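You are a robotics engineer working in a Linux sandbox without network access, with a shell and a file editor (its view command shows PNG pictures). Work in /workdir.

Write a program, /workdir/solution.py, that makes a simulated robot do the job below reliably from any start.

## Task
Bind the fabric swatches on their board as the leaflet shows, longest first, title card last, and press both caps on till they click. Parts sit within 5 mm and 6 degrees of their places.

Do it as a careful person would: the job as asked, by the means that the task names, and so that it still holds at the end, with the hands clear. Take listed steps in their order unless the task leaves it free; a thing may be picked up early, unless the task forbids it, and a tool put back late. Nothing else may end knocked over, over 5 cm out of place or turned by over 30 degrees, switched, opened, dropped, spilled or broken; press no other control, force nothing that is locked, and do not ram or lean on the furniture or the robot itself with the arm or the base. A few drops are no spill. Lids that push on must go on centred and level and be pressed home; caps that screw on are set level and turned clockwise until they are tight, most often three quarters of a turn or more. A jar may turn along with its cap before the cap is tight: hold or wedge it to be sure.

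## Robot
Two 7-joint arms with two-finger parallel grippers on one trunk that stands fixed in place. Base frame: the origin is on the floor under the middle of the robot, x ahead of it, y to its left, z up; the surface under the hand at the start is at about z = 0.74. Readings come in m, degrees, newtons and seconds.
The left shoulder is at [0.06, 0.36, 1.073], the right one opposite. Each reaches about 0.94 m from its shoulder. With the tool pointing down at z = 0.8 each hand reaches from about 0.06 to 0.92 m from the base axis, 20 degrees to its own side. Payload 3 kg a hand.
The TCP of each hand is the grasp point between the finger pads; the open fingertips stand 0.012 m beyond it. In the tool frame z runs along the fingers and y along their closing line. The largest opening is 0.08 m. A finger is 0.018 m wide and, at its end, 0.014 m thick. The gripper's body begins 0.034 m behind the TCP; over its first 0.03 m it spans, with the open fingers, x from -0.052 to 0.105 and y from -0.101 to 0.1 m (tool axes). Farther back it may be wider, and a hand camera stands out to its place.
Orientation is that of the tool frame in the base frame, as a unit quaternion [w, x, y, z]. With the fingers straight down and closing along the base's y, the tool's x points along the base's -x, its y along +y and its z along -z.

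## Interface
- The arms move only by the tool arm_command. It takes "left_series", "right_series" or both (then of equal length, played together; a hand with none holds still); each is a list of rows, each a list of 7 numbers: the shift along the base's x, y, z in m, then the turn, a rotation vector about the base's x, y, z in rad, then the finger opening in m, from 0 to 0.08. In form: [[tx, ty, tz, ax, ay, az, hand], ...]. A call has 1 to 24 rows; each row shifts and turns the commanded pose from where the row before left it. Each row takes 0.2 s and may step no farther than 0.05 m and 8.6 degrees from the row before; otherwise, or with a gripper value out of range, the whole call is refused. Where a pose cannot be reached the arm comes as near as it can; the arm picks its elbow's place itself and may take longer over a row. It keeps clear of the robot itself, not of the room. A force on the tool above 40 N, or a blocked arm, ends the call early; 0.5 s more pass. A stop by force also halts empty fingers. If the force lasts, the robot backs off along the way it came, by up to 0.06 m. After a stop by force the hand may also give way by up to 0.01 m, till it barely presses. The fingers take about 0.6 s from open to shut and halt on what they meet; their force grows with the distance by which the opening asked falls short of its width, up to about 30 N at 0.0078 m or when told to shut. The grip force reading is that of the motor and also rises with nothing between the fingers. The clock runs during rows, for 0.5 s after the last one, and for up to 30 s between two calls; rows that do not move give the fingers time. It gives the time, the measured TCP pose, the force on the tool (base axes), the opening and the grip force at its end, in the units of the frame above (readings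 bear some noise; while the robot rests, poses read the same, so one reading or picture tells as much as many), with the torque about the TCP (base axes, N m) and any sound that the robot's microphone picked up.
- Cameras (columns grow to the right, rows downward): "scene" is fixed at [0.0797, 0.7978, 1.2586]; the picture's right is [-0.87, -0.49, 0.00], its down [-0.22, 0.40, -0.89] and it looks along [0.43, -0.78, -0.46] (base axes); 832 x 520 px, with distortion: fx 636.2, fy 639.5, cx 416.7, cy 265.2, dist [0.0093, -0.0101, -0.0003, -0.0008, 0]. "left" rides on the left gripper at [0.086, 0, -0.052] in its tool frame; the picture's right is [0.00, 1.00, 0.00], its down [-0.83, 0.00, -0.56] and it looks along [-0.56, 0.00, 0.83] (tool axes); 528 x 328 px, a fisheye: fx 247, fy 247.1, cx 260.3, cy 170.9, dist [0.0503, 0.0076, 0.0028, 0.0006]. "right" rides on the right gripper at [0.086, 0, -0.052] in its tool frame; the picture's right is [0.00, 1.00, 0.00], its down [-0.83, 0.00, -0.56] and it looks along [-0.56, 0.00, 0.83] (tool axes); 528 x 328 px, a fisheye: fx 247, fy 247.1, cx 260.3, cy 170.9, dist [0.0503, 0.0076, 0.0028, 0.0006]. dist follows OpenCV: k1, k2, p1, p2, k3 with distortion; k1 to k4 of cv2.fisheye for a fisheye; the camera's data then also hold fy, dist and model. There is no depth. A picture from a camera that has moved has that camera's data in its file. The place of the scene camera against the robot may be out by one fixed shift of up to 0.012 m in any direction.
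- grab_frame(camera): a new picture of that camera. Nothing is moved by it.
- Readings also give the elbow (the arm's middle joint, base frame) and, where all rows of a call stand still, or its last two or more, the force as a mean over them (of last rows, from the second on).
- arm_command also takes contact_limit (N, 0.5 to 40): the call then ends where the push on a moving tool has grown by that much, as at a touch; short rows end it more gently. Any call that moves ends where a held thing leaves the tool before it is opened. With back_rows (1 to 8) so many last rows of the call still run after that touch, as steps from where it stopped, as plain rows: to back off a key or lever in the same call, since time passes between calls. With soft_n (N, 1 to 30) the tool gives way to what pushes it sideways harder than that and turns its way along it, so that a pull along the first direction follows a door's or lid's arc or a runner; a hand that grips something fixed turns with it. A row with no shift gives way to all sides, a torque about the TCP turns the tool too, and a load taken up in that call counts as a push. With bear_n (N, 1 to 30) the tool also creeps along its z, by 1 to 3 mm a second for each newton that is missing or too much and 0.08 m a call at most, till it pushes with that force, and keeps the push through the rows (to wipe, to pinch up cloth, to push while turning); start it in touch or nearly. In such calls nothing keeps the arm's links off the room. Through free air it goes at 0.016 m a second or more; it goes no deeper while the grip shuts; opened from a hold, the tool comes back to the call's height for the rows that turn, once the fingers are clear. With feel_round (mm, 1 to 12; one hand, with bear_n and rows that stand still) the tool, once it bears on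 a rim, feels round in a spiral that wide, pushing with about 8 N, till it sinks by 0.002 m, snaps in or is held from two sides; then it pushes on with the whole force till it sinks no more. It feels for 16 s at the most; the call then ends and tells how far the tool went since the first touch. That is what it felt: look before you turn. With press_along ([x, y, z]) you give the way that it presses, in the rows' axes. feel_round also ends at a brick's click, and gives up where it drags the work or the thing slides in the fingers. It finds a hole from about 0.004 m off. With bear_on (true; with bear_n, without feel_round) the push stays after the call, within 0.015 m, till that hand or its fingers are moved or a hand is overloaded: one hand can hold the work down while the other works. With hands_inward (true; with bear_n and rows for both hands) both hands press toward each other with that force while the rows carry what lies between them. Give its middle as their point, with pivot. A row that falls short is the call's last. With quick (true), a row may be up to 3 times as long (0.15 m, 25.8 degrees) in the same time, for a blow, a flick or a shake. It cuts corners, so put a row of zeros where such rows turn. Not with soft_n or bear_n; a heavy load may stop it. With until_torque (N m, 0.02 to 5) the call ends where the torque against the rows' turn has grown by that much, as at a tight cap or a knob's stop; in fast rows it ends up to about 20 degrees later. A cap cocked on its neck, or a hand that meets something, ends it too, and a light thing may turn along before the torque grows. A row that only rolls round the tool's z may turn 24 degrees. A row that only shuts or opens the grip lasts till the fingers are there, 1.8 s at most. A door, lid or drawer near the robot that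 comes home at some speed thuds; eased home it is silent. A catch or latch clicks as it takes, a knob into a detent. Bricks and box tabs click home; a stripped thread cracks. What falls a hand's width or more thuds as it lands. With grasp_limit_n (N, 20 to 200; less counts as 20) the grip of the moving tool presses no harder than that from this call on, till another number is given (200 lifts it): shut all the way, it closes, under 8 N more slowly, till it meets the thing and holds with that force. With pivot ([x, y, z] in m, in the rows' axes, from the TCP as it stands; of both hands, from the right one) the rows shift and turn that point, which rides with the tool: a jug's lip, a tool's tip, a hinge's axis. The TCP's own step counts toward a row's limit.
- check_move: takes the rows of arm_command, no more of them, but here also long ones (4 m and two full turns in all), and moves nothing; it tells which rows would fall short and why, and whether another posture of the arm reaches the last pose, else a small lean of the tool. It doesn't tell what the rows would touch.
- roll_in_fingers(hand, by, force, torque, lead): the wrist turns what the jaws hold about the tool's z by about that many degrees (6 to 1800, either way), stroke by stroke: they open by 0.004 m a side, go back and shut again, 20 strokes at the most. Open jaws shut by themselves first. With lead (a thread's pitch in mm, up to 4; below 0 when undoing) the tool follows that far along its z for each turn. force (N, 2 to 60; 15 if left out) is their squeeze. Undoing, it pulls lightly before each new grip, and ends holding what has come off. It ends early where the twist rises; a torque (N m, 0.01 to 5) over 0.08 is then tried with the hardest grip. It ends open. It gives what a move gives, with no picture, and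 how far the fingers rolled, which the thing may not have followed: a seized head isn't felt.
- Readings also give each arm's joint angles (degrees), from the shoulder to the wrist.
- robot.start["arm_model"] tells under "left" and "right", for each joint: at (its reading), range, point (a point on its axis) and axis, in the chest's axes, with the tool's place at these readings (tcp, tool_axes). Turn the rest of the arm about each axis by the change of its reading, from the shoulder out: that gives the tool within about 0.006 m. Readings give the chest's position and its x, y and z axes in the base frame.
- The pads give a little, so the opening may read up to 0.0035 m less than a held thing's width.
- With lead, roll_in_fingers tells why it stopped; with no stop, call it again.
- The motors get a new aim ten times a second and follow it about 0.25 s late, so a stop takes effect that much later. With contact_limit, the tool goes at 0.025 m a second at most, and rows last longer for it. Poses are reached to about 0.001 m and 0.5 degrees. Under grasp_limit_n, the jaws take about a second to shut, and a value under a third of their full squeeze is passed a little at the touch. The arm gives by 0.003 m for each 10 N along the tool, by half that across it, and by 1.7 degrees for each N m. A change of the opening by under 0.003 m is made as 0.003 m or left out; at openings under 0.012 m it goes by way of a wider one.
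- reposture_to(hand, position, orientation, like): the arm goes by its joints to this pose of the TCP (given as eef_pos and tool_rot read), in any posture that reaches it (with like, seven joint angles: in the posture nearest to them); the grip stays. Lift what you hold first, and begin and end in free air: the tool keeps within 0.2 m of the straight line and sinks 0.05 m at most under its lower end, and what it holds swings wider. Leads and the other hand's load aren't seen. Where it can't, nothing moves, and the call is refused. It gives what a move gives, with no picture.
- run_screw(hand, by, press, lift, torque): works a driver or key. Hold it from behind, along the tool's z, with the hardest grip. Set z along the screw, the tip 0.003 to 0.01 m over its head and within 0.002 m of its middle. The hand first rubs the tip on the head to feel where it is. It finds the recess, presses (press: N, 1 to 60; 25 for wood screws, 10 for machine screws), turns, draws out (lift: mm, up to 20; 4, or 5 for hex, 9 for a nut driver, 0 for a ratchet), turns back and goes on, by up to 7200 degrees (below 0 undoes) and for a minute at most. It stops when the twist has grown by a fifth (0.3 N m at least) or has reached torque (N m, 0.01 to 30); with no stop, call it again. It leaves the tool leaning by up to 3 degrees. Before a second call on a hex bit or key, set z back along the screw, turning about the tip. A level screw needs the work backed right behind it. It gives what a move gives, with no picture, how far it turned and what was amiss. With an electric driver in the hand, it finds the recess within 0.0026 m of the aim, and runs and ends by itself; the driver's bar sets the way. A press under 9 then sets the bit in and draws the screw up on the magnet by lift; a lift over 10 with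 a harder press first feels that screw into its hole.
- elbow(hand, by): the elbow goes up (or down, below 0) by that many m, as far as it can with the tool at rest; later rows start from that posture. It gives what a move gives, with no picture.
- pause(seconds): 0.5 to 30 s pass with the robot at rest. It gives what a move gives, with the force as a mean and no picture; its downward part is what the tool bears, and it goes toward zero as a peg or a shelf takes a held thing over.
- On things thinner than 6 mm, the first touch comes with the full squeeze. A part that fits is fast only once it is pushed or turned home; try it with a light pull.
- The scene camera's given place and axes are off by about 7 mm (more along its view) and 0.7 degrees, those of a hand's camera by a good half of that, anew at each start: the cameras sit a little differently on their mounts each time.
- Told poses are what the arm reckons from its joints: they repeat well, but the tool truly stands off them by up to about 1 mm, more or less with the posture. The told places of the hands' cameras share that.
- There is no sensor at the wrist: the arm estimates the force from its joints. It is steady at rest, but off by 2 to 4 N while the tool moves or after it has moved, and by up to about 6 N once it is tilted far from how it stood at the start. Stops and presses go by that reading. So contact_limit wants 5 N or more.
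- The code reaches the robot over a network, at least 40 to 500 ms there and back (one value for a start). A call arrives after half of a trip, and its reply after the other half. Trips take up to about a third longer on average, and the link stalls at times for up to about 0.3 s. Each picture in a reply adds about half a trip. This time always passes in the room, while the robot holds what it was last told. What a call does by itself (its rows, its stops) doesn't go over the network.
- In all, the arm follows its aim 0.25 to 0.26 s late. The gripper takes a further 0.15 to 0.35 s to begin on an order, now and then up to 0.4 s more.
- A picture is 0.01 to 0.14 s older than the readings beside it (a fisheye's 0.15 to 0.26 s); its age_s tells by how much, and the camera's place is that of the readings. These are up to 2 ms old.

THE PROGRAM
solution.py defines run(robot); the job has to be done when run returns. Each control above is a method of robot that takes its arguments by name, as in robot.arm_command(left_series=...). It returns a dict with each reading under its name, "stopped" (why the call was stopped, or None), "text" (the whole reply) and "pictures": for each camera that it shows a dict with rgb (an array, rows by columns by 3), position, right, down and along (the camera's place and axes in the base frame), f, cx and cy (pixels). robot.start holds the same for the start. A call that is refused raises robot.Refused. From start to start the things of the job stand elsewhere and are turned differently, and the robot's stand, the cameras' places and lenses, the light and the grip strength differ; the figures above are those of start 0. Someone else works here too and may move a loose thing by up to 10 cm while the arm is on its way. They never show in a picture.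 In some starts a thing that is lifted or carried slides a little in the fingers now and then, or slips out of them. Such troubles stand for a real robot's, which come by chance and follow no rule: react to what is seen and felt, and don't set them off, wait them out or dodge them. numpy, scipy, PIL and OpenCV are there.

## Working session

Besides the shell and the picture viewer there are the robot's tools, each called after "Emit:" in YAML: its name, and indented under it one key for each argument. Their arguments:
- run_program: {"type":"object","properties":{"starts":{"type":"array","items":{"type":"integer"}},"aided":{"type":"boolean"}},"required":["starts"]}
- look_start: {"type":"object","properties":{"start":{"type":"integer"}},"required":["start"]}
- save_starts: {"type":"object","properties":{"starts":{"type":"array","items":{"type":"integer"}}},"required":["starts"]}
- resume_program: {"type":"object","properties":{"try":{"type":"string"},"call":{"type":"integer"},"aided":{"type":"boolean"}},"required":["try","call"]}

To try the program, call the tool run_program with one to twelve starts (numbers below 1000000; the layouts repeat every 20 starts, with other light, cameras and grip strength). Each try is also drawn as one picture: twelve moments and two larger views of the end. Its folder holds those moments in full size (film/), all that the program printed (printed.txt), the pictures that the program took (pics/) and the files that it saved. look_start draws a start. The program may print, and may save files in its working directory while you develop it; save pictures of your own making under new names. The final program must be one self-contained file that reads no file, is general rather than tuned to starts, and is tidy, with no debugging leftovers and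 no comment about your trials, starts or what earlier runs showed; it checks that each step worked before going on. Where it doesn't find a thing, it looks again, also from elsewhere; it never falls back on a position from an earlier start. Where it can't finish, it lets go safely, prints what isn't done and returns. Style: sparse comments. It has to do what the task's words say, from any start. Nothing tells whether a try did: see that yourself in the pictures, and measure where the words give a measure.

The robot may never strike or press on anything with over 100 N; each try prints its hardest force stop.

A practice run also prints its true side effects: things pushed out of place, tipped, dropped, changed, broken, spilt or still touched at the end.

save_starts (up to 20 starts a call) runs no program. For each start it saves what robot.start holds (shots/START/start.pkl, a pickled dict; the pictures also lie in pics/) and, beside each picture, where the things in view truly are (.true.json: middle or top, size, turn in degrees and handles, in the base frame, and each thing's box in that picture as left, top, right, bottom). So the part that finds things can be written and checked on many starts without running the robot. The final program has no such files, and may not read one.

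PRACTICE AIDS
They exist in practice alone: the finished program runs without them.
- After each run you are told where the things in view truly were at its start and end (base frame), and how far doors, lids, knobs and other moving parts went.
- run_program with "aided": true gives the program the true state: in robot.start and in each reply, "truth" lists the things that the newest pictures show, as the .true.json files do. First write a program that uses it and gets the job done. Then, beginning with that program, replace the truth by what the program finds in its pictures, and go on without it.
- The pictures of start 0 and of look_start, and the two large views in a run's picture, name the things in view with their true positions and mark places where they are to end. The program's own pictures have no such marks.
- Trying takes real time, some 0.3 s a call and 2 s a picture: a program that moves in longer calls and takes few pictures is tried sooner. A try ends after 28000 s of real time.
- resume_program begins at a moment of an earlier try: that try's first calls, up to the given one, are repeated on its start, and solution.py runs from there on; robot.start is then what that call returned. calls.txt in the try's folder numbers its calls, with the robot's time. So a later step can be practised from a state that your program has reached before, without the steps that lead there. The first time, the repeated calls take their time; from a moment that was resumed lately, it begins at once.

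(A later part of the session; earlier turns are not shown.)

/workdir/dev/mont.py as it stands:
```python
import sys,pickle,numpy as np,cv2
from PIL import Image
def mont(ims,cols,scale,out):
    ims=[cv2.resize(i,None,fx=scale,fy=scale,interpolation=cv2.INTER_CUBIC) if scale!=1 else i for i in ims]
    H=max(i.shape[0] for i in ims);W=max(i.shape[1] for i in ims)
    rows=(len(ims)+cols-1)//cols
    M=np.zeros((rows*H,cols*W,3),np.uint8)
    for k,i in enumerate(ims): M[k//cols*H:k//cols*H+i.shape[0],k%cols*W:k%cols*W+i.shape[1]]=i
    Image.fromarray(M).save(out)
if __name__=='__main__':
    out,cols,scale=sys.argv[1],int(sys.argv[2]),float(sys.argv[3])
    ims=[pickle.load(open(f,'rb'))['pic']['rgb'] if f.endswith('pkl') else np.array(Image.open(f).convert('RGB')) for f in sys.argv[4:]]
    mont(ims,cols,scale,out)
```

```bash
cd /workdir; cat dev/p4_brass.py dev/p6_hand.py
```

```text
# ---------------------------------------------------------------- posts and caps

def silhouette(view, top, shape, count=24):
    """Points on the outline of an upright round thing, and their level normals."""
    depths, radii = np.array(shape).T
    away = top - view.place
    bearing, distance = np.arctan2(away[1], away[0]), np.hypot(away[0], away[1])
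    angles = bearing + np.arange(count) * 2 * np.pi / count
    support = (distance * np.cos(angles - bearing)[:, None] + radii) / (depths - away[2])
    depth, radius = (column[np.argmax(support, 1)] for column in (depths, radii))
    if distance > 1.5 * radii[-1]:
        flank = np.linspace(depths[-2], depths[-1], 9)[1:-1]
        tangent = np.arccos(-radii[-1] / distance)
        angles = np.r_[angles, np.repeat([bearing + tangent, bearing - tangent], len(flank))]
        depth, radius = np.r_[depth, flank, flank], np.r_[radius, np.full(2 * len(flank), radii[-1])]
    normals = np.stack([np.cos(angles), np.sin(angles), 0 * angles], 1)
    return top + radius[:, None] * normals - np.outer(depth, UP), normals


def brass_edges(view, points, normals, half):
    """How far along their normals the points lie from where brass ends, and how clear that edge is."""
    grain = view.grain(points).mean()
    half = max(half, 2 * grain)
    offsets = np.linspace(-half, half, 21)
    probes = points[:, None] + offsets[:, None] * normals[:, None]
    inner, outer = (view.colour(probes + s * 0.7 * grain * normals[:, None]) for s in (-1, 1))
    bright = np.maximum(inner, outer).max((1, 2))[:, None] + 15
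    shift, strength = best_step((inner - outer) @ np.array([0.3, 0.5, -1.0]) / bright, offsets)
    return shift, ramp(strength, 0.01, 0.06) * view.sees(probes[:, ::10]).all(1)


def robust_step(jacobian, shift, weight, prior, grain):
    miss = shift
    for scale in np.geomspace(4 * grain, 0.5 * grain, 6):
        w = weight / np.sqrt(1 + (miss / scale) ** 2)
        x = np.linalg.lstsq(np.vstack([jacobian * w[:, None], np.diag(prior)]), np.r_[shift * w, 0 * prior], rcond=None)[0]
        miss = shift - jacobian @ x
    return x, abs(miss) < max(0.4 * MM, grain)


def fit_upright(view, top, shape, windows, floor=None):
    """An upright brass thing's top, moved onto its outline, with how many outline points agree and how many show."""
    grain = float(view.grain(top))
    for half in windows:
        points, normals = silhouette(view, top, shape)
        shift, weight = brass_edges(view, points, normals, half * MM)
        if floor is not None:
            behind = view.hit(view.project(points), floor)
            weight *= np.where(np.linalg.norm((behind - top)[:, :2], axis=1) > HOLE_R + 0.6 * MM, 1, 0.25)
        x, good = robust_step(np.column_stack([normals[:, :2], np.ones(len(points))]), shift, weight,
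                              np.array([0.05, 0.05, 1.0]), grain)
        top = top + [x[0], x[1], 0]
    return top, float(np.sum(good * weight)), int(np.sum(view.sees(points)))


def fit_post(view, tip, floor):
    shape = POST_TIP + [(POST_TOP - floor, POST_R)]
    return fit_upright(view, at_height(tip, POST_TOP), shape, (1.8, 1.2, 1.0), floor)[:2]


def fit_cap(view, top):
    top, agree, shown = fit_upright(view, top, CAP_SHAPE, (3.0, 1.8, 1.2))
    return top, agree / max(shown, 20)


class Board:
    def __init__(self, left, right, grain):
        self.tips = np.array([at_height(left, POST_TOP), at_height(right, POST_TOP)])
        self.place, self.yaw, self.grain = self.tips.mean(0), wrap(heading(left - right) - 90), grain

    def points(self, local):
        """Local x and y, with z as in the base frame."""
        return at_height(self.place, 0) + np.asarray(local) @ turn(self.yaw).T

    def stack(self, count, margin=0.0):
        layers = [lattice([MARGIN - LENGTHS[i] - margin, MARGIN + margin], [-WIDTH / 2 - margin, WIDTH / 2 + margin],
                          [BOARD_TOP, stack_top(i + 1)]) for i in range(count)]
        return [self.points(layer) for layer in layers]


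def stack_top(count):
    return BOARD_TOP + count * THICK


def find_tips(view, floor):
    """Places where the picture shows a thin upright brass rod between floor and the posts' height."""
    yellow = view.yellowness()
    thin = cv2.morphologyEx(yellow, cv2.MORPH_TOPHAT, np.ones((21, 21), np.uint8))
    pixels = np.argwhere((thin > 0.22) & (yellow > 0.3) & (view.clear > 0))[:, ::-1]
    tips = view.hit(pixels.astype(float), POST_TOP - 2 * MM)
    tips = tips[(view.grain(tips) < 1.8 * MM) & (np.sum((tips - view.place) * view.frame[:, 2], 1) > 0)]
    if not len(tips):
        return []
    away = (tips - view.place) * [1, 1, 0]
    away /= np.linalg.norm(away, axis=1, keepdims=True) + 1e-9
    clear = POST_R + 1.2 * MM + view.grain(tips)[:, None]
    beside = np.cross(away, UP) * clear
    rod = tips - np.linspace(0, 0.8 * (POST_TOP - 2 * MM - floor), 7)[:, None, None] * UP
    core = view.pick(yellow, rod)
    contrast = core - np.maximum(view.pick(yellow, rod + beside), view.pick(yellow, rod - beside))
    end = core[0] - view.pick(yellow, tips + away * clear)
    score = np.minimum(np.sort(contrast, 0)[:5].mean(0), end) + 0.1 * (contrast[0] + end)
    found = []
    for i in np.argsort(-score)[:600]:
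        if score[i] > 0.2 and all(apart(tips[i], tip) > 5 * MM for tip, _ in found):
            found.append((tips[i], float(score[i])))
    fits = [(*fit_post(view, tip, floor), score) for tip, score in found[:12]]
    return [(tip, score) for tip, agree, score in fits if agree > 4]


def is_wood(colour):
    red, blue = np.moveaxis(chroma(colour), -1, 0)
    return (red > 0.1) & (red < 0.42) & (blue < -0.14) & (blue > -0.62)


def rim_match(view, board, count):
    """How well wood fills the board's rim and ends outside it, from -1 to 1."""
    def border(grow, z):
        xs = np.linspace(BOARD_END - BOARD_L + 12 * MM, BOARD_END - 12 * MM, 20)
        sides = lattice(xs, [-BOARD_W / 2 - grow, BOARD_W / 2 + grow], [z])
        ends = lattice([BOARD_END - BOARD_L - grow, BOARD_END + grow], np.linspace(-24, 24, 10) * MM, [z])
        return board.points(np.vstack([sides, ends]))

    clear = view.clear.copy()
    for layer in board.stack(count, 2 * MM):
        view.hide(layer, clear)
    shares = []
    for points, wood in ((border(-4 * MM, BOARD_TOP), True), (border(12 * MM, TABLE + 6 * MM), False)):
        points = points[view.pick(clear, points, cv2.INTER_NEAREST) > 0]
        shares.append(np.sum(2.0 * (is_wood(view.colour(points)) == wood) - 1) / (len(points) + 4))
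    return float(min(shares))


def find_board(view, count, capped=()):
    """The board with that many cards on it and caps on these posts, or None."""
    tips = find_tips(view, stack_top(count)) if len(capped) < 2 else []
    caps = [(top, 1.0) for top in find_caps(view, CAP_HOME)] if capped else []
    best, most = None, 0.0
    for left, first in (caps if 0 in capped else tips):
        for right, second in (caps if 1 in capped else tips):
            grain = float(view.grain(left))
            if abs(apart(left, right) - HOLE_GAP) < MM + 2 * grain:
                board = Board(left, right, grain)
                match = rim_match(view, board, count)
                if match > 0.3 and match * min(first, second) > most:
                    best, most = board, match * min(first, second)
    return best


def find_caps(view, z=TABLE + CAP_H):
    """Tops of the brass things of a cap's size that stand with their top at z."""
    step, height = MM, view.place[2] - z
    grid = level_grid(view.place, min(0.3, 2 * height), min(0.32, 2 * height), step, z - CAP_H / 2)
    yellow = view.pick(view.yellowness(), grid)
    usable = cv2.erode((view.sees(grid) & (view.grain(grid) < 2.1 * MM)).astype(np.uint8), ring(6))
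    around = ring(17).astype(np.float32)
    core = cv2.blur(np.minimum(yellow, 1.1), (11, 11))
    score = (core - cv2.filter2D(yellow, -1, around / around.sum())) * usable * (core > 0.78)
    caps = []
    for at in peaks(score, 0.42, 15)[:10]:
        top, share = fit_cap(view, at_height(grid[at], z))
        if share > 0.5 and all(apart(top, cap) > CAP_R for cap in caps):
            caps.append(top)
    return caps


# ---------------------------------------------------------------- moving

def posture(yaw, lean):
    """Tool axes with the camera toward yaw and the fingers leaning that way by lean (degrees)."""
    return turn(yaw, lean) * [1, -1, -1]


def finger_depth(axes):
    """How far the fingertips stand below the TCP."""
    return 0.012 * -axes[2, 2] + 0.009 * abs(axes[2, 0]) + 0.03 * abs(axes[2, 1])


def clearance(pose, opening, points):
    """Least distance from the hand to the points; below 0 where they lie inside it."""
    local = (points - pose[0]) @ pose[1]
    local[:, 1] = abs(local[:, 1])
    half = opening / 2
    boxes = np.array([[[-0.010, half, -0.012], [0.010, half + 0.015, 0.012]],
                      [[-0.011, half + 0.003, -0.024], [0.011, half + 0.022, -0.012]],
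                      [[-0.012, half + 0.006, -0.036], [0.012, half + 0.029, -0.024]],
                      [[-0.023, -1, -0.06], [0.023, 0.103, -0.035]],
                      [[-0.053, -1, -0.12], [0.033, 0.02, -0.049]],
                      [[-0.033, -1, -0.12], [0.033, 0.103, -0.06]],
                      [[0.072, -1, -0.09], [0.113, 0.018, -0.049]]])
    out = np.maximum(boxes[:, :1] - local, local - boxes[:, 1:])
    return float(np.min(np.linalg.norm(np.maximum(out, 0), axis=2) + np.minimum(out.max(2), 0), initial=1.0))


class Hand:
    def __init__(self, robot, name):
        self.robot, self.name = robot, name
        self.side = 1 if name == "left" else -1
        self.shoulder = np.array(robot.start["chest position"]) + robot.start["arm_model"][name]["point"][0]
        self.camera = Camera()
        self.grip = 0.08
        self.parked = self.lost = False
        self.heard = ""
        self._read(robot.start)

    def _read(self, reply):
        w, x, y, z = reply[self.name + "_tool_rot"]
        self.tcp, self.axes = np.array(reply[self.name + "_eef_pos"]), Rotation.from_quat([x, y, z, w]).as_matrix()
        self.opening, self.reply = reply[self.name + "_opening"], reply
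        self.lost |= "left the tool" in (reply.get("stopped") or "")
        self._listen(reply)

    def _listen(self, reply):
        self.heard += "".join(line for line in reply["text"].splitlines() if line.startswith("heard"))

    def winding(self, axes):
        """The tool's heading, counted the way that this wrist can turn."""
        middle = 115 * self.side
        return middle + wrap(heading(axes[:, 1]) + 90 - middle)

    def slack(self, pose):
        """Roughly how far the pose lies inside the arm's reach, a degree of wrist roll counting as 3 mm."""
        flange = pose[0] - 0.207 * pose[1][:, 2] - self.shoulder
        outward = flange - pose[1][:, 2] * (flange @ pose[1][:, 2])
        stretch = np.linalg.norm(flange - 0.088 * outward / np.linalg.norm(outward))
        roll = self.side * (self.winding(pose[1]) - heading(flange))
        return min(0.719 - stretch, (roll + 32) * 3 * MM, (295 - roll) * 3 * MM)

    def rows(self, start, goal, step=0.035):
        (p, a), (q, b) = start, goal
        first, last = self.winding(a), self.winding(b)
        rest = Rotation.from_matrix(turn(-last) @ b @ a.T @ turn(first)).as_rotvec()
        angle = abs(last - first) + np.degrees(np.linalg.norm(rest))
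        count = int(np.ceil(max(np.linalg.norm(q - p) / step, angle / 8.0, 1)))
        frames = [turn(first + t * (last - first)) @ spin(t * rest) @ turn(-first) for t in np.linspace(0, 1, count + 1)]
        return [[*(q - p) / count, *Rotation.from_matrix(new @ old.T).as_rotvec(), self.grip]
                for old, new in zip(frames, frames[1:])]

    def play(self, rows, **options):
        """Runs the rows; tells whether they ran to their end."""
        for i in range(0, len(rows), 24):
            series = {self.name + "_series": np.array(rows[i:i + 24], float).tolist()}
            self._read(self.robot.arm_command(**series, **options))
            self.parked = False
            if self.reply["stopped"] or "out of reach" in self.reply["text"]:
                return False
        return True

    def still(self, count):
        return [[0.0] * 6 + [self.grip]] * count

    def move(self, tcp, axes=None, step=0.035, **options):
        goal = np.array(tcp, float), self.axes if axes is None else axes
        done = self.play(self.rows((self.tcp, self.axes), goal, step) + self.still(1), **options)
        return done and np.linalg.norm(self.tcp - goal[0]) < 4 * MM

    def shift(self, by, step=0.035, **options):
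        return self.move(self.tcp + by, step=step, **options)

    def _hop(self, tcp, axes, height):
        poses = [(self.tcp, self.axes), (at_height(tcp, height), axes)]
        if self.tcp[2] < height - 3 * MM:
            poses.insert(1, (at_height(self.tcp, height), self.axes))
        if tcp[2] < height:
            poses.append((tcp, axes))
        rows = [row for start, goal in zip(poses, poses[1:]) for row in self.rows(start, goal) + self.still(1)]
        return self.play(rows) and np.linalg.norm(self.tcp - tcp) < 4 * MM

    def travel(self, tcp, axes):
        """Goes over everything on the table to the pose; a wound-up arm is straightened on the way."""
        tcp, height = np.array(tcp, float), max(CARRY, tcp[2])
        if self._hop(tcp, axes, height):
            return True
        if self.reply["stopped"]:
            return False
        self.park(straighten=True)
        return self._hop(tcp, axes, height)

    @property
    def wound_up(self):
        joints = self.reply[self.name + "_joint angles"]
        return abs(joints[0]) > 75 or abs(joints[2]) > 65 or abs(joints[4]) > 125

    def park(self, straighten=False):
        if self.parked and not straighten:
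            return
        tcp, axes = np.array([0.58, 0.44 * self.side, 0.92]), posture(35 * self.side, 5)
        if not self._hop(tcp, axes, tcp[2]) or straighten or self.wound_up:
            x, y, z, w = Rotation.from_matrix(axes).as_quat()
            try:
                self._read(self.robot.reposture_to(hand=self.name, position=tcp.tolist(), orientation=[w, x, y, z],
                                                   like=[-9, 8, 0, 135, 0, 35, -150]))
            except self.robot.Refused:
                return
        self.parked = True

    def settle(self, tcp, axes, lever):
        """Corrects the pose until the point at lever (tool frame) stands where it should."""
        for gain in (1.0, 0.8, 0.6, 0.6, 0.5, 0.6, 0.5, 0.5):
            twist = Rotation.from_matrix(axes @ self.axes.T).as_rotvec()
            miss = tcp + axes @ lever - self.tcp - self.axes @ lever
            if np.hypot(*miss[:2]) < 0.3 * MM and abs(miss[2]) < 1.2 * MM and np.linalg.norm(twist) < 0.012:
                return True
            twist = twist * (np.linalg.norm(twist) > 0.006)
            by = (miss - np.cross(twist, self.axes @ lever)) * gain
            if not self.play(self.rows((self.tcp, self.axes), (self.tcp + by, spin(twist * gain) @ self.axes))):
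                return False
        return np.linalg.norm(miss) < 2 * MM

    def set_grip(self, opening, **options):
        self.grip, self.lost = opening, False
        self.play(self.still(4), **options)

    def look(self):
        reply = self.robot.grab_frame(camera=self.name)
        self._listen(reply)
        return View(reply["pictures"][self.name], self.camera, self.tcp, self.axes, self.opening)
```

```bash
cd /workdir; cat dev/p7_job.py
```

```text
# ---------------------------------------------------------------- the job

class Stuck(Exception):
    pass


def tool_pose(held, place, axes):
    """Pose of the hand that puts a held card (tool frame) at the given pose."""
    tool = axes @ held.axes.T
    return place - tool @ held.place, tool


def outline_points(x0, x1, half_width, z, step=6 * MM):
    xs, ys = np.linspace(x0, x1, int((x1 - x0) / step) + 2), np.linspace(-half_width, half_width, int(2 * half_width / step) + 2)
    return lattice(xs, ys, z)


def column_points(top, radius):
    angles = np.arange(0, 2 * np.pi, np.pi / 8)
    rim = radius * np.stack([np.cos(angles), np.sin(angles), 0 * angles], 1)
    return (top + rim - np.arange(0, top[2] - TABLE, 6 * MM)[:, None, None] * UP).reshape(-1, 3)


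class Scene:
    """Where the things were last seen, and how far the work has got."""

    def __init__(self):
        self.cards, self.tints, self.rests = [], [], []
        self.board, self.bound = None, 0
        self.caps, self.capped = [], []

    def obstacles(self, card=None, cap=None):
        board, parts = self.board, []
        for other in self.cards[self.bound:]:
            if other is not card:
                parts.append(other.points(outline_points(MARGIN - other.length, MARGIN, WIDTH / 2, [-THICK, 0])))
        for rest in self.rests:
            if card is None or abs(card.place[2] - ON_REST) > 2 * MM:
                parts.append(rest.points(outline_points(-0.055, 0.055, 0.014, [-THICK])))
                parts.append(rest.points(outline_points(-0.01, 0.01, 0.044, [SPINE_TOP - ON_REST])))
        parts.append(board.points(outline_points(BOARD_END - BOARD_L, BOARD_END, BOARD_W / 2, [BOARD_TOP])))
        for i in range(self.bound):
            parts.append(board.points(outline_points(MARGIN - LENGTHS[i], MARGIN, WIDTH / 2, [stack_top(i + 1)])))
        parts += [column_points(tip, POST_R) for tip in board.tips]
        parts += [column_points(top, CAP_R) for top in self.caps if top is not cap]
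        parts += [column_points(at_height(board.tips[i], CAP_HOME), CAP_R) for i in self.capped]
        return np.vstack(parts)

    def backdrop(self, y):
        """The leaning leaflet, taken to stand right behind the farthest thing."""
        ends = [card.corners() for card in self.cards] + [top[None] + [CAP_R, 0, 0] for top in self.caps]
        ends.append(self.board.points(lattice([BOARD_END - BOARD_L, BOARD_END], [-BOARD_W / 2, BOARD_W / 2])))
        self.far = max(getattr(self, "far", 0), np.vstack(ends)[:, 0].max())
        points = lattice([self.far + 12 * MM], y + np.arange(-0.2, 0.2, 0.01), np.arange(TABLE, TABLE + 0.26, 0.008))
        points[:, 0] += 0.5 * (points[:, 2] - TABLE)
        return points

    def which(self, card):
        """Index of a card that was seen again."""
        if card.title:
            return TITLE
        return int(np.argmin([np.linalg.norm(card.tint - tint) for tint in self.tints[:TITLE]]))

    def note_cards(self, view):
        """Updates the loose cards that show in the picture and returns their indices."""
        best = {}
        for card in find_cards(view, self.tints[self.bound:]):
            index = self.which(card)
            if index >= self.bound:
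                card.length = LENGTHS[index]
                if index not in best or card.support > best[index].support:
                    best[index] = card
        for index, card in best.items():
            self.cards[index] = come_to_rest(view, card)
        return set(best)

    def is_loose(self, top):
        local = (top - self.board.place) @ turn(self.board.yaw)
        return not (BOARD_END - BOARD_L < local[0] < BOARD_END + 5 * MM and abs(local[1]) < BOARD_W / 2 + 5 * MM)

    def note_caps(self, view):
        """The loose caps that show in the picture; they replace those that should have shown."""
        seen = [top for top in find_caps(view) if self.is_loose(top)]
        unseen = [top for top in self.caps if all(apart(top, new) > CAP_R for new in seen)
                  and not (view.sees(column_points(top, 2 * CAP_R)).all() and view.grain(top) < MM)]
        self.caps = (seen + unseen)[:max(len(seen), 2 - len(self.capped))]
        return seen


def come_to_rest(view, card):
    """The card with its tilt, or level at the height of the rest or the table where it lies so."""
    for z in (ON_REST, TABLE + THICK):
        if card.tilt < 1 and abs(card.place[2] - z) < 5.5 * MM * min(view.grain(card.place) / MM + 0.1, 1):
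            return card.moved(view.hit(view.project(card.place), z), card.axes)
    return card


def rank_cards(sightings):
    """The cards in binding order with their tints, or None if some are missing."""
    groups = []
    for card in sorted(sightings, key=lambda card: card.grain):
        near = [g for g in groups if apart(g[0].level, card.level) < 0.02 and np.linalg.norm(g[0].tint - card.tint) < 0.25]
        near[0].append(card) if near else groups.append([card])
    cost = np.ones((len(LENGTHS), len(groups)))
    for j, group in enumerate(groups):
        lengths = [card.length for card in group if card.length]
        if group[0].title:
            cost[TITLE, j] = 0.01 * group[0].grain
        elif lengths:
            cost[:TITLE, j] = abs(LENGTHS[:TITLE] - np.median(lengths))
    rows, cols = linear_sum_assignment(cost ** 2)
    if len(rows) < len(LENGTHS) or cost[rows, cols].max() > 9 * MM:
        return None
    cards = [Card(groups[j][0].level, groups[j][0].axes, LENGTHS[i], i == TITLE) for i, j in zip(rows, cols)]
    tints = [np.median([card.tint for card in groups[j]], 0) for j in cols]
    if min(np.linalg.norm(a - b) for i, a in enumerate(tints[:TITLE]) for b in tints[:i]) < 0.05:
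        return None
    return cards, tints


class Job:
    def __init__(self, robot):
        self.hands = [Hand(robot, "left"), Hand(robot, "right")]
        self.scene = Scene()

    def make_room(self, hand):
        for other in self.hands:
            if other is not hand:
                other.park()
        if hand.wound_up:
            hand.park(straighten=True)

    # ------------------------------------------------------------ looking

    def overview(self, hand, x, y, z=0.93):
        hand.travel([x, y, z], posture(180, 0))
        return hand.look()

    def calibrate(self, hand, views):
        """Looks at one card from several sides to learn how the camera sits on the hand."""
        cards = [card for view in views for card in cards_on_rests(view)]
        if not cards:
            return False
        card = min(cards, key=lambda card: apart(card.level, [0.65, 0.25 * hand.side]))
        for yaw, lean, back, z in ((180, 0, -0.03, 0.0), (90, 10, 0.03, 0.0), (10, 20, 0.06, 0.03), (10, 20, 0.0, 0.0)):
            yaw *= hand.side
            tcp = at_height(card.level, CARRY + z - 0.01) - back * turn(yaw)[:, 0] - [0.03 * (lean == 10), 0, 0]
            hand.travel([min(tcp[0], 0.74), *tcp[1:]], posture(yaw, lean))
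            views.append(hand.look())
        for _ in range(2):
            hand.camera.sightings = group_sightings(views)
            miss = hand.camera.calibrate()
        sides = [np.ptp([hand.winding(view.axes) for view, _, _ in group]) for group in hand.camera.sightings]
        return miss < 1.5 * MM and max(sides, default=0) > 80

    def survey(self):
        scene, views = self.scene, []
        for hand in self.hands:
            if hand is not self.hands[0]:
                self.make_room(hand)
            for _ in range(3):
                own = [self.overview(hand, x, y * hand.side) for x, y in ((0.46, 0.1), (0.46, 0.34), (0.64, 0.32), (0.63, 0.08))]
                for view in own:
                    hand.camera.learn_cast(view)
                if self.calibrate(hand, own):
                    break
            views += own
        more = [(hand, x, y * hand.side) for hand in self.hands[::-1]
                for x, y in ((0.42, 0.03), (0.54, 0.18), (0.5, 0.44), (0.7, 0.42), (0.72, 0.2), (0.56, 0.0))]
        sightings, caps = [], []
        while True:
            for view in views:
                sightings += cards_on_rests(view)
                caps += find_caps(view)
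                board = find_board(view, 0)
                if board and (not scene.board or board.grain < 1.3 * scene.board.grain):
                    scene.board = board
            ranked = rank_cards(sightings)
            if ranked and scene.board:
                break
            if not more:
                raise Stuck("the board was not found" if ranked else "not all of the cards were found")
            hand, x, y = more.pop(0)
            self.make_room(hand)
            views = [self.overview(hand, x, y, 0.9)]
        scene.cards, scene.tints = ranked
        for top in sorted(caps, key=lambda top: -sum(apart(top, other) < 5 * MM for other in caps)):
            if len(scene.caps) < 2 and scene.is_loose(top) and all(apart(top, other) > CAP_R for other in scene.caps):
                scene.caps.append(top)
        scene.rests = [card.moved(card.points([MARGIN - card.length / 2, 0, 0]), card.axes) for card in scene.cards]

    def views_around(self, near, holder=None):
        """Pictures from above a place, then from all round it, then from all over the table."""
        close = [near[:2] + np.array(step) for step in ((0, 0), (-0.08, 0.07), (-0.08, -0.07), (0.06, -0.07), (0.06, 0.07))]
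        wide = sorted(lattice([0.44, 0.57, 0.7], [-0.4, -0.24, -0.08, 0.08, 0.24, 0.4]), key=lambda spot: apart(spot, near))
        for spot in close + wide:
            hand = holder or self.hands[int(spot[1] < 0)]
            axes = hand.axes if holder else posture(180, 0)
            tcp = at_height(spot, 0.9) - (0.11 * turn(hand.winding(axes))[:, 0] if holder else 0)
            tcp[0] = np.clip(tcp[0], 0.42, 0.72)
            while hand.slack((tcp, axes)) < 0.015 and apart(tcp, hand.shoulder) > 0.6:
                tcp[:2] += 0.02 * (hand.shoulder - tcp)[:2]
            self.make_room(hand)
            hand.travel(tcp, axes)
            yield hand.look()

    def seek_card(self, index, near):
        if not any(index in self.scene.note_cards(view) for view in self.views_around(near)):
            raise Stuck(f"card {index + 1} was not found again")

    def seek_board(self, holder=None):
        for view in self.views_around(self.scene.board.place, holder):
            board = find_board(view, self.scene.bound, self.scene.capped)
            if board:
                self.scene.board = board
                return
        raise Stuck("the board was not found again")

    # ------------------------------------------------------------ cards

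    def board_poses(self, held):
        """Where the hand looks at the posts, hovers over them and lets go of the held card."""
        board, level = self.scene.board, turn(self.scene.board.yaw)
        spots = [[-0.032, 0, POST_TOP + THICK + 0.02], [0, 0, POST_TOP + THICK + 3 * MM], [0, 0, stack_top(self.scene.bound + 1) + MM]]
        look, hover, low = (tool_pose(held, board.points(spot), level) for spot in spots)
        low[0][2] = max(low[0][2], stack_top(self.scene.bound) + finger_depth(low[1]) + MM)
        return look, hover, low

    def board_room(self, hand, held):
        """Spare reach and clearance with which the hand can thread the held card."""
        poses = self.board_poses(held)
        scene = self.scene
        around = np.vstack([column_points(tip, POST_R) for tip in scene.board.tips] + [scene.backdrop(scene.board.place[1])])
        return min(hand.slack(pose) for pose in poses), clearance(poses[2], 0.068, around)

    def plan_card(self, card):
        """The hand and the hold that suit both where the card lies and the board."""
        around = np.vstack([self.scene.obstacles(card=card), self.scene.backdrop(card.place[1])])
        around = around[np.linalg.norm(around - card.place, axis=1) < 0.22]
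        plans = []
        for lean in (20, 27, 34, 41, 12, 4, -4, -12):
            for back in np.array([35, 29, 42, 49, 56, 66, 80]) * MM:
                if back > card.length - MARGIN - 8 * MM:
                    continue
                grip = card.axes @ posture(0, lean)
                over_spine = card.place[2] > ON_REST - 2 * MM and abs(back + 3 * MM + MARGIN - card.length / 2) < 17 * MM
                floor = SPINE_TOP if over_spine else TABLE
                lift = max(2 * MM, floor + 0.7 * MM + finger_depth(grip) - card.points([-back, 0, 0])[2])
                pick = card.points([-back, 0, lift]), grip
                held = card.moved(posture(0, lean).T @ [back, 0, -lift], posture(0, lean).T)
                opening, gap = max(((o, clearance(pick, o, around)) for o in (0.072, 0.066, 0.062)),
                                   key=lambda choice: min(choice[1], 4 * MM))
                for hand in self.hands:
                    reach, room = self.board_room(hand, held)
                    reach, room = min(reach, hand.slack(pick), hand.slack((at_height(pick[0], CARRY), grip))), min(room, gap)
                    cost = (abs(lean - 20) / 30 + abs(back - 35 * MM) / 0.03 + lift / (1.5 * MM) - hand.side * card.place[1]
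                            + 2 * ramp(-reach, -0.035, 0) + 3 * ramp(-room, -5 * MM, 0) + 3 * (room < 0) - min(room, 0) / MM)
                    if reach > 2 * MM and room > -4 * MM:
                        plans.append((cost, hand, held, opening))
        for _, hand, held, opening in sorted(plans, key=lambda plan: plan[0])[:1]:
            return hand, held, opening
        return None

    def pick_card(self, index):
        """Takes the card by its edges; returns the hand and the card in its frame, or None to try anew."""
        scene = self.scene
        card = scene.cards[index]
        plan = self.plan_card(card)
        if not plan:
            raise Stuck(f"card {index + 1} is out of reach")
        hand, held, opening = plan
        self.make_room(hand)
        hand.grip = opening
        tcp, axes = tool_pose(held, card.place, card.axes)
        hand.travel(at_height(tcp, CARRY - 0.01), axes)
        for above in (0.028, 0.0):
            view = hand.look()
            scene.note_caps(view)
            if index not in scene.note_cards(view):
                self.seek_card(index, card.place)
                return None
            old, card = card, scene.cards[index]
            if np.linalg.norm(card.place - old.place) > 8 * MM or np.linalg.norm(card.axes - old.axes) > 0.15:
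                return None
            tcp, axes = tool_pose(held, card.place, card.axes)
            tcp[2] = max(tcp[2], TABLE + finger_depth(axes) + 0.5 * MM)
            if not hand.move(tcp + above * UP, axes, contact_limit=9) and np.linalg.norm(hand.tcp - tcp) > 2.5 * MM:
                return None
        hand.set_grip(0.0, grasp_limit_n=20)
        if abs(hand.opening - WIDTH) > 4 * MM:
            hand.set_grip(opening)
            return None
        held = card.moved((card.place - hand.tcp) @ hand.axes, hand.axes.T @ card.axes)
        hand.move(at_height(hand.tcp, CARRY))
        return hand, held

    def regard(self, hand, held):
        """A new picture, and the held card as it sits in the fingers now (None if it is gone)."""
        view = hand.look()
        if hand.lost or abs(hand.opening - WIDTH) > 6 * MM:
            return view, None
        last = held.moved(hand.tcp + hand.axes @ held.place, hand.axes @ held.axes)
        best = fit_card(view, last.moved(last.place, last.axes), level=False)
        if best.support < 0.75:
            for pitch in (0, -8, 8, -18, 18, -30, 30):
                for slide in lattice([0, -4 * MM, 4 * MM, -9 * MM, 9 * MM], [0], [0, -4 * MM]):
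                    swing = spin(last.axes[:, 1] * np.radians(pitch))
                    guess = last.moved(hand.tcp + swing @ (last.points(slide) - hand.tcp), swing @ last.axes)
                    best = max(best, fit_card(view, guess, level=False), key=lambda card: card.support)
                if best.support > 0.85:
                    break
        if best.support < 0.55:
            return view, held
        view.hide(best.corners(1.5 * MM))
        return view, held.moved((best.place - hand.tcp) @ hand.axes, hand.axes.T @ best.axes)

    def thread_card(self, hand, held):
        """Lowers the held card over the posts; tells whether it is let go on them."""
        scene = self.scene
        _, held = self.regard(hand, held)
        for _ in range(8):
            if not held:
                return False
            hand.travel(*self.board_poses(held)[0])
            view, held = self.regard(hand, held)
            if not held:
                return False
            old, board = scene.board, find_board(view, scene.bound)
            if not board:
                self.seek_board(hand)
                continue
            scene.board = board
            if apart(board.place, old.place) > 0.012 or abs(wrap(board.yaw - old.yaw)) > 8:
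                continue
            for _ in range(3):
                _, hover, low = self.board_poses(held)
                there = hand.move(hover[0] + 3 * MM * UP, hover[1]) and hand.settle(*hover, held.place)
                before, (view, held) = held, self.regard(hand, held)
                steady = held and np.linalg.norm(held.place - before.place) < 0.9 * MM
                if steady or not held or not there:
                    break
            if not steady or not there or rim_match(view, board, scene.bound) < -0.2:
                continue
            hand.move(at_height(hand.tcp, low[0][2]), step=5 * MM, contact_limit=7)
            view, held = self.regard(hand, held)
            if not held:
                return False
            if (hand.tcp + hand.axes @ held.place)[2] < POST_TOP + 1.5 * MM and rim_match(view, board, scene.bound) > -0.2:
                if hand.reply["stopped"]:
                    hand.shift(MM * UP)
                hand.set_grip(0.068)
                return True
            hand.move(at_height(hand.tcp, hover[0][2] + 0.01))
        raise Stuck("a card would not go over the posts")

    def card_is_home(self, hand):
        scene = self.scene
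        hand.move(at_height(hand.tcp, CARRY - 0.01))
        view = hand.look()
        board = find_board(view, scene.bound + 1) or scene.board
        home = at_height(board.place, stack_top(scene.bound + 1))
        card = fit_card(view, scene.cards[scene.bound].moved(home, turn(board.yaw)))
        scene.board = board
        return card.support > 0.6 and np.linalg.norm(card.place - home) < 3 * MM

    def bind_card(self):
        index = self.scene.bound
        for _ in range(12):
            picked = self.pick_card(index)
            if not picked:
                continue
            hand, held = picked
            if self.thread_card(hand, held) and self.card_is_home(hand):
                self.scene.bound += 1
                return
            hand.set_grip(0.072)
            self.seek_card(index, hand.tcp)
        raise Stuck(f"card {index + 1} could not be put on the posts")

    # ------------------------------------------------------------ caps

    def best_heading(self, hand, tcp, lean, opening, around):
        """The cost and the tool axes of the best way to stand at tcp and to look at it from behind."""
        around = around[np.linalg.norm(around - tcp, axis=1) < 0.2]
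        options = []
        for yaw in range(-180, 180, 10):
            axes = posture(yaw, lean)
            reach = min(hand.slack((tcp, axes)), hand.slack((peek_from(tcp, axes), axes)))
            room = clearance((tcp, axes), opening, around)
            if reach > 2 * MM and room > -MM:
                roll = hand.side * (hand.winding(axes) - heading(tcp - hand.shoulder))
                options.append((2 * ramp(-reach, -0.035, 0) + 4 * ramp(-room, -6 * MM, 0) + abs(roll - 30) / 300, yaw))
        cost, yaw = min(options, default=(np.inf, 0))
        return cost, posture(yaw, lean)

    def post_heading(self, hand, post, lean):
        scene = self.scene
        other = scene.board.tips[1 - post]
        beside = column_points(at_height(other, CAP_HOME), CAP_R) if scene.capped else column_points(other, POST_R)
        tcp = at_height(scene.board.tips[post], CAP_HOME - CAP_H + finger_depth(posture(0, lean)))
        return self.best_heading(hand, tcp, lean, 0.025, np.vstack([beside, scene.backdrop(tcp[1])]))

    def plan_cap(self, top, post):
        around = np.vstack([self.scene.obstacles(cap=top), self.scene.backdrop(top[1])])
        plans = []
        for lean in (5, 14, 23, 32):
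            tcp = at_height(top, top[2] - CAP_H + finger_depth(posture(0, lean)) + 0.7 * MM)
            for hand in self.hands:
                rest = self.post_heading(hand, post, lean)[0] + lean / 25 - hand.side * top[1]
                for opening in (0.034, 0.025):
                    cost, axes = self.best_heading(hand, tcp, lean, opening, around)
                    plans.append((rest + cost + (opening < 0.03), hand, lean, opening, tcp[2], axes))
        cost, *plan = min(plans, key=lambda plan: plan[0])
        return plan if np.isfinite(cost) else None

    def pick_cap(self, post):
        """Takes a loose cap; returns the hand, its lean and the cap's top in its frame, or None to try anew."""
        scene = self.scene
        if not scene.caps and not any(scene.note_caps(view) for view in self.views_around(self.last_cap)):
            raise Stuck("a cap was not found")
        top = self.last_cap = min(scene.caps, key=lambda top: apart(top, scene.board.place))
        plan = self.plan_cap(top, post)
        if not plan:
            raise Stuck("a cap is out of reach")
        hand, lean, opening, z, axes = plan
        self.make_room(hand)
        hand.grip = opening
        hand.travel(peek_from(top, axes), axes)
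        for above in (0.025, 0.0):
            seen = [new for new in scene.note_caps(hand.look()) if apart(new, top) < 8 * MM]
            if not seen:
                scene.caps = [other for other in scene.caps if other is not top]
                return None
            top = seen[0]
            if above:
                hand.move(at_height(top, hand.tcp[2]), axes)
            if not hand.move(at_height(top, z + above), axes, contact_limit=9) and hand.tcp[2] > z + 2.5 * MM:
                return None
        hand.set_grip(0.0, grasp_limit_n=25)
        top, share = fit_cap(hand.look(), at_height(hand.tcp, top[2]))
        if abs(hand.opening - 2 * CAP_R) > 3 * MM or share < 0.4 or apart(top, hand.tcp) > 4 * MM:
            hand.set_grip(opening)
            return None
        scene.caps = [other for other in scene.caps if apart(other, top) > CAP_R]
        held = (top - hand.tcp) @ hand.axes
        hand.move(at_height(hand.tcp, CARRY))
        return hand, lean, held

    def regard_cap(self, hand, held):
        """A new picture, and the cap's top as it sits in the fingers now (None if it is gone)."""
        view = hand.look()
        if hand.lost or abs(hand.opening - 2 * CAP_R) > 4 * MM:
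            return view, None
        last = hand.tcp + hand.axes @ held
        fits = [fit_cap(view, last - sunk * MM * UP) for sunk in (0, 3, 6)]
        top, share = max(fits, key=lambda fit: fit[1])
        if share < 0.4:
            return view, held
        top = view.hit(view.project(top - CAP_H / 2 * UP), last[2] - CAP_H / 2) + CAP_H / 2 * UP
        away = (last - view.place) * [1, 1, 0]
        outward = (top - last) @ away / (away @ away)
        if outward * np.linalg.norm(away) < -1.2 * MM:
            top = top - outward * away + outward * (view.place[2] - last[2] + CAP_H / 2) * UP
        return view, (top - hand.tcp) @ hand.axes

    def set_cap(self, hand, lean, held, post):
        """Sets the held cap on the post and pushes it down; tells whether it is let go there."""
        scene, misses = self.scene, 0
        for _ in range(12):
            axes = self.post_heading(hand, post, lean)[1]
            hand.travel(peek_from(scene.board.place, axes, 0.045), axes)
            view, held = self.regard_cap(hand, held)
            if held is None:
                return False
            old, board = scene.board, find_board(view, scene.bound, scene.capped)
            if not board:
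                self.seek_board(hand)
                continue
            scene.board = board
            if apart(board.place, old.place) > 0.012 or abs(wrap(board.yaw - old.yaw)) > 8:
                continue
            guess = np.array([(0, 0), (1.5, 0), (-1.5, 0), (3, 0), (-3, 0), (0, 1.5), (0, -1.5)][misses % 7] + (0,)) * MM
            aim = board.tips[post] + (CAP_H + 3 * MM) * UP + turn(hand.winding(axes)) @ guess
            for _ in range(3):
                there = hand.move(aim - axes @ held + 3 * MM * UP, axes) and hand.settle(aim - axes @ held, axes, held)
                before, (view, held) = held, self.regard_cap(hand, held)
                steady = held is not None and np.linalg.norm(held - before) < 0.8 * MM
                if steady or held is None or not there:
                    break
            if held is None:
                return False
            if not steady or not there or rim_match(view, board, scene.bound) < -0.2:
                continue
            hand.shift((CAP_HOME + 2 * MM - aim[2]) * UP, step=3 * MM, contact_limit=7)
            if (hand.tcp + hand.axes @ held)[2] < CAP_HOME + 4.5 * MM:
                hand.heard = ""
                hand.shift(-0.014 * UP, step=3 * MM, contact_limit=14)
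                if (hand.tcp + hand.axes @ held)[2] > CAP_HOME - 6 * MM:
                    hand.set_grip(0.025)
                    return True
            misses += 1
        raise Stuck("a cap would not go on its post")

    def cap_is_home(self, hand, post):
        """Checks that the cap sits on its post, and presses it from above until it clicks."""
        scene, axes = self.scene, hand.axes
        for force in (15, 25, 33, 0):
            hand.grip = 0.025
            hand.travel(peek_from(scene.board.place, axes, 0.045), axes)
            board = find_board(hand.look(), scene.bound, scene.capped + [post])
            if "snap" in hand.heard or "click" in hand.heard:
                scene.board = board or scene.board
                return True
            if not board:
                return False
            scene.board, hand.grip = board, 0.0
            tcp = at_height(board.tips[post], CAP_HOME) - 0.012 * axes[:, 2]
            if force and hand.move(at_height(tcp, hand.tcp[2]), axes):
                hand.move(tcp - 0.025 * UP, step=5 * MM, contact_limit=force)
                hand.shift(0.015 * UP)
        raise Stuck("a cap did not click")

    def fit_cap_on(self, post):
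        self.last_cap = self.scene.board.place
        for _ in range(12):
            picked = self.pick_cap(post)
            if not picked:
                continue
            hand, lean, held = picked
            if self.set_cap(hand, lean, held, post) and self.cap_is_home(hand, post):
                self.scene.capped.append(post)
                return
            self.last_cap = hand.tcp
            hand.set_grip(0.034)
        raise Stuck("a cap could not be put on its post")


def peek_from(point, axes, ahead=0.02):
    """Where the TCP stands for the camera to look down on the point from a little ahead of it."""
    camera = axes @ [0.086, 0, -0.052]
    return at_height(point - camera + ahead * turn(heading(axes[:, 1]) + 90)[:, 0], CARRY - 0.005)


def cards_on_rests(view):
    cards = find_cards(view)
    for card in cards:
        card.level = view.hit(view.project(card.place), ON_REST)
    return cards


def group_sightings(views):
    groups = []
    for view in views:
        for card in cards_on_rests(view):
            sighting = view, view.project(card.points(HOLES)), 0.25 * card.grain
            near = [group for place, group in groups if apart(place, card.level) < 0.025]
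            near[0].append(sighting) if near else groups.append((card.level, [sighting]))
    return [group for _, group in groups]


def run(robot):
    job = Job(robot)
    try:
        job.survey()
        while job.scene.bound < len(LENGTHS):
            job.bind_card()
        for post in (0, 1):
            job.fit_cap_on(post)
        print("Done: all cards are bound and both caps clicked.")
    except Stuck as trouble:
        print(f"Not done: {trouble}; {job.scene.bound} cards and {len(job.scene.capped)} caps are on.")
    for hand in job.hands:
        hand.park()
```

```bash
cd /workdir; cat dev/dbg.py dev/rep.py dev/util.py; ls runs | tail -40
```

```text
import pickle
def log(*a):
    print(*[np.round(x,4) if isinstance(x,(np.ndarray,float)) else x for x in a],file=open('log.txt','a'))
_play=Hand.play
def play(self,rows,**o):
    r=_play(self,rows,**o); L=self.reply; h=self.name
    snd=[l for l in L['text'].split('\n') if 'sound' in l.lower() or 'hear' in l.lower() or 'click' in l.lower()]
    log('  play',h[0],len(rows),o,'->',L[h+'_eef_pos'],'hd %.1f'%self.winding(self.axes),'F',L[h+'_wrist_force'],'T',L[h+'_torque'],'op',L[h+'_opening'],L[h+'_finger_force'],'t',L['t'],(L['stopped'] or '')[:110],snd or '',[l[:160] for l in L['text'].split('\n') if 'out of reach' in l] or '',[round(x) for x in L[h+'_joint angles']])
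    return r
Hand.play=play
COUNT=[0]
def look(self,name=''):
    r=self.robot.grab_frame(camera=self.name); self._listen(r)
    d={k:v for k,v in self.reply.items() if k!='pictures'}
    d['pic']=r['pictures'][self.name]; d['cam']=self.name; d['truth']=r.get('truth'); d['error']=self.camera.error.copy(); d['gain']=self.camera.gain.copy()
    f='v%03d%s.pkl'%(COUNT[0],name); COUNT[0]+=1
    pickle.dump(d,open(f,'wb')); log('  look',f)
    v=View(d['pic'],self.camera,self.tcp,self.axes,self.opening); v.truth=d['truth']; v.name=f
    return v
Hand.look=look
def trace(cls,name,show=None):
    f=getattr(cls,name)
    def g(self,*a,**k):
        r=f(self,*a,**k)
        log(name.upper(),show(self,r,*a,**k) if show else r)
        return r
    setattr(cls,name,g)
def r1(x): return np.round(np.asarray(x,float),1).tolist()
def showheld(h):
    if not h: return None
    lean=np.degrees(np.arcsin(np.clip(h.axes[2,0],-1,1)))
    return 'pos',r1(-h.place@h.axes*1000),'lean %.1f'%lean,'roll %.1f'%np.degrees(h.axes[1,2]),'yaw %.1f'%np.degrees(h.axes[1,0])
trace(Job,'calibrate',lambda s,r,h,v:(h.name,r,np.round(np.degrees(h.camera.error[:3]),2).tolist(),r1(h.camera.error[3:]*1000)))
trace(Job,'plan_card',lambda s,r,c:r and (s.scene.bound,r[0].name,showheld(r[1]),r[2],r1(c.place*1000),r1(c.yaw),r1(c.tilt)))
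trace(Job,'regard',lambda s,r,*a:showheld(r[1]))
trace(Job,'pick_card',lambda s,r,i:bool(r))
trace(Job,'thread_card'); trace(Job,'card_is_home'); trace(Job,'seek_card'); trace(Job,'seek_board')
trace(Hand,'park',lambda s,r,**k:(s.name,k,[round(x) for x in s.reply[s.name+'_joint angles']]))
_fb=find_board
def find_board(v,c,k=()):
    b=_fb(v,c,k); log('  board',b and (r1(b.place*1000),r1(b.yaw),r1(apart(*b.tips)*1000),r1(rim_match(v,b,c)))); return b
trace(Job,'plan_cap',lambda s,r,t,p:r and (p,r[0].name,r[1],r[2],r1(r[0].winding(r[4])),r1(t*1000)))
trace(Job,'pick_cap',lambda s,r,p:r and r1(r[2]*1000))
trace(Job,'regard_cap',lambda s,r,h,held:None if r[1] is None else r1(h.axes@r[1]@turn(h.winding(h.axes))*1000))
trace(Job,'set_cap'); trace(Job,'cap_is_home')
_run=run
def run(robot):
    import traceback
    try: _run(robot)
    except Exception:
        log(traceback.format_exc()); raise
import sys,glob,os,re,pickle,numpy as np
from collections import Counter
for r in sorted(glob.glob(f'/workdir/runs/{sys.argv[1]}_start*'),key=lambda r:int(r.split('start')[1])):
    L=open(r+'/log.txt').read().split('\n') if os.path.exists(r+'/log.txt') else []
    P=open(r+'/printed.txt').read().strip().split('\n') if os.path.exists(r+'/printed.txt') else ['']
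    c=Counter()
    for l in L:
        for k in ('PICK_CARD False','THREAD_CARD False','CARD_IS_HOME False','SEEK_CARD','SEEK_BOARD','PICK_CAP None','SET_CAP False','CAP_IS_HOME False','out of reach','straighten','board None','thud','left the','np.False_','Traceback'):
            if k in l and not (k=='board None' and not c['started']): c[k]+=1
        if l.startswith('PLAN_CARD'): c['started']=1
        if "'contact_limit': 7}" in l and 'stopped' in l: c['touch7']+=1
        if "'contact_limit': 9}" in l and 'stopped' in l: c['touch9']+=1
        if re.search(r"'contact_limit': (15|25|33)}",l): c['toppress']+=1
    c.pop('started',None)
    print(os.path.basename(r),P[-1][:100],dict(c))
import sys,glob,pickle,os,json,time
import numpy as np
sys.path.insert(0,'/workdir/dev')
from mont import mont
src=''.join(open(f).read() for f in sorted(glob.glob('/workdir/dev/p[0-9]_*.py')))
open('/tmp/sol.py','w').write(src)
sys.path.insert(0,'/tmp')
from sol import *
def loadview(f,cam):
    d=pickle.load(open(f,'rb')); h=d['cam']; q=d[h+'_tool_rot']
    v=View(d['pic'],cam,np.array(d[h+'_eef_pos']),Rotation.from_quat([q[1],q[2],q[3],q[0]]).as_matrix(),d[h+'_opening'])
    v.truth=d.get('truth'); v.name=f
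    return v
def truth(s):
    seen={}
    for c in ['scene','left','right']:
        for t in json.load(open(f'/workdir/shots/{s%20}/pics/000_{c}.true.json'))['things']:
            seen[(t['name'],tuple(t['centre']))]=t
    return list(seen.values())
def tcards(T):
    o=[]
    for t in T:
        if t['name'] in('fabric swatch','title card'):
            L=t['size'][1];y=t['yaw']+90
            o.append((L,np.array(t['centre'])+turn(y)[:,0]*(L/2-0.013),y))
    return o
SURV=[r for r in sorted(glob.glob('/workdir/runs/00[67]_start*')) if not r.endswith('start4')]
def lv(f):
    d=pickle.load(open(f,'rb')); c=Camera(); c.error=d['error']
    c.gain=d['gain'] if 'gain' in d else (np.exp(np.median(d['casts'],0)).astype(np.float32) if d['casts'] else np.ones(3,np.float32))
    v=loadview(f,c); v.data=d; return v
def zoom(v,centre,pts=(),half=40,k=6,gamma=0.7):
    c=np.round(v.project(np.array(centre))).astype(int)
    im=np.pad(v.rgb,((half,half),(half,half),(0,0)))[c[1]:c[1]+2*half,c[0]:c[0]+2*half]
    im=cv2.resize((255*(im/255)**gamma).astype(np.uint8),None,fx=k,fy=k,interpolation=cv2.INTER_CUBIC)
    for P,col in zip(pts,[(255,0,0),(0,255,0),(0,0,255)]):
        for q in (v.project(np.array(P))-c+half+0.5)*k-0.5: cv2.circle(im,tuple(np.round(q).astype(int)),1,col,-1)
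    return im
006_start5
006_start6
006_start7
006_start8
006_start9
007_start12
007_start15
007_start16
007_start19
007_start4
008_start1
009_start1
010_start1
011_start1
012_start1
013_start1
014_start0
014_start2
014_start3
014_start4
015_start0
015_start2
015_start3
015_start4
015_start5
015_start6
015_start7
015_start8
016_start1
016_start10
016_start11
016_start12
016_start13
016_start14
016_start15
016_start16
016_start17
016_start18
016_start19
016_start9
```

```bash
cd /workdir; ls runs/016_start15 | grep -v pkl; ls runs/016_start15/film | head -20; tail -30 runs/016_start15/log.txt | cut -c1-260; cat runs/016_start15/printed.txt
```

```text
calls.txt
film
film.png
log.txt
pics
printed.txt
solution.py
00_0s.png
01_13s.png
02_28s.png
03_40s.png
04_60s.png
05_73s.png
06_94s.png
07_112s.png
08_127s.png
09_144s.png
10_162s.png
11_173s.png
  board ([627.9, 98.7, 802.0], -174.5, 32.7, 0.9)
CARD_IS_HOME True
PLAN_CARD (2, 'left', ('pos', [-35.0, 0.0, 2.0], 'lean 20.0', 'roll -0.0', 'yaw 0.0'), 0.072, [866.7, 221.0, 756.0], 3.0, 0.0)
PARK ('right', {}, [-37, 9, 28, 135, -11, 33, -146])
  play l 28 {} -> [0.8324, 0.2181, 0.8296] hd 3.1 F [0.2, 0.0, 0.1] T [0.19, 0.19, 0.09] op 0.0723 0.1 t 145.8    [-12, 58, 30, 79, -50, 35, -138]
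  look v033.pkl
  play l 3 {'contact_limit': 9} -> [0.8309, 0.2198, 0.7864] hd 2.6 F [-1.0, -0.7, 0.8] T [0.17, 0.15, 0.02] op 0.0723 0.0 t 148.7    [-11, 62, 28, 77, -51, 33, -137]
  look v034.pkl
  play l 2 {'contact_limit': 9} -> [0.8308, 0.2201, 0.7585] hd 2.6 F [1.5, 0.4, 1.4] T [0.18, 0.3, 0.1] op 0.0723 0.0 t 151.1    [-10, 66, 27, 74, -52, 32, -138]
  play l 4 {'grasp_limit_n': 20} -> [0.8308, 0.2201, 0.7585] hd 2.6 F [1.5, 0.3, 1.5] T [0.18, 0.32, 0.1] op 0.0554 18.6 t 153.4    [-10, 66, 27, 74, -52, 32, -138]
  play l 4 {} -> [0.8311, 0.2198, 0.8393] hd 2.6 F [0.8, -1.2, -0.2] T [0.23, 0.15, 0.16] op 0.0554 18.5 t 154.8    [-14, 57, 32, 80, -50, 37, -139]
PICK_CARD True
  look v035.pkl
REGARD ('pos', [-35.1, -0.9, 1.6], 'lean 20.4', 'roll 1.6', 'yaw -0.4')
  play l 26 {} -> [0.7181, 0.1247, 0.84] hd 154.3 F [0.6, -0.7, 0.0] T [0.12, 0.07, -0.05] op 0.0273 0.1 t 160.0 stopped in row 20 (left hand): the held thing left the tool; the commanded pose is now the measured one ['heard: thud']  [13, 58, 13, 61, -13, 82, 
  look v036.pkl
REGARD None
THREAD_CARD False
  play l 4 {} -> [0.7181, 0.1247, 0.8396] hd 154.3 F [0.7, -0.8, 0.1] T [0.08, 0.1, -0.04] op 0.0723 0.1 t 162.3    [13, 58, 13, 61, -13, 82, 0]
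PARK ('right', {}, [-37, 9, 28, 135, -11, 33, -146])
  play l 10 {} -> [0.7183, 0.1244, 0.9009] hd 180.0 F [0.2, -0.1, 0.3] T [0.06, 0.06, -0.04] op 0.0723 0.0 t 164.9    [11, 38, 10, 90, -8, 53, 24]
  look v037.pkl
PARK ('right', {}, [-37, 9, 28, 135, -11, 33, -146])
  play l 5 {} -> [0.6377, 0.195, 0.8997] hd 179.9 F [-0.2, -0.8, -0.3] T [0.1, 0.14, 0.02] op 0.0723 0.0 t 166.8    [6, 22, 11, 116, -6, 42, 20]
  look v038.pkl
SEEK_CARD None
PLAN_CARD None
  play l 22 {} -> [0.5808, 0.4404, 0.92] hd 34.9 F [0.3, -1.1, 0.0] T [0.1, 0.04, 0.03] op 0.0723 0.1 t 172.5    [-27, 8, 19, 135, -10, 33, -146]
PARK ('left', {}, [-27, 8, 19, 135, -10, 33, -146])
PARK ('right', {}, [-37, 9, 28, 135, -11, 33, -146])
Not done: card 3 is out of reach; 2 cards and 0 caps are on.
```

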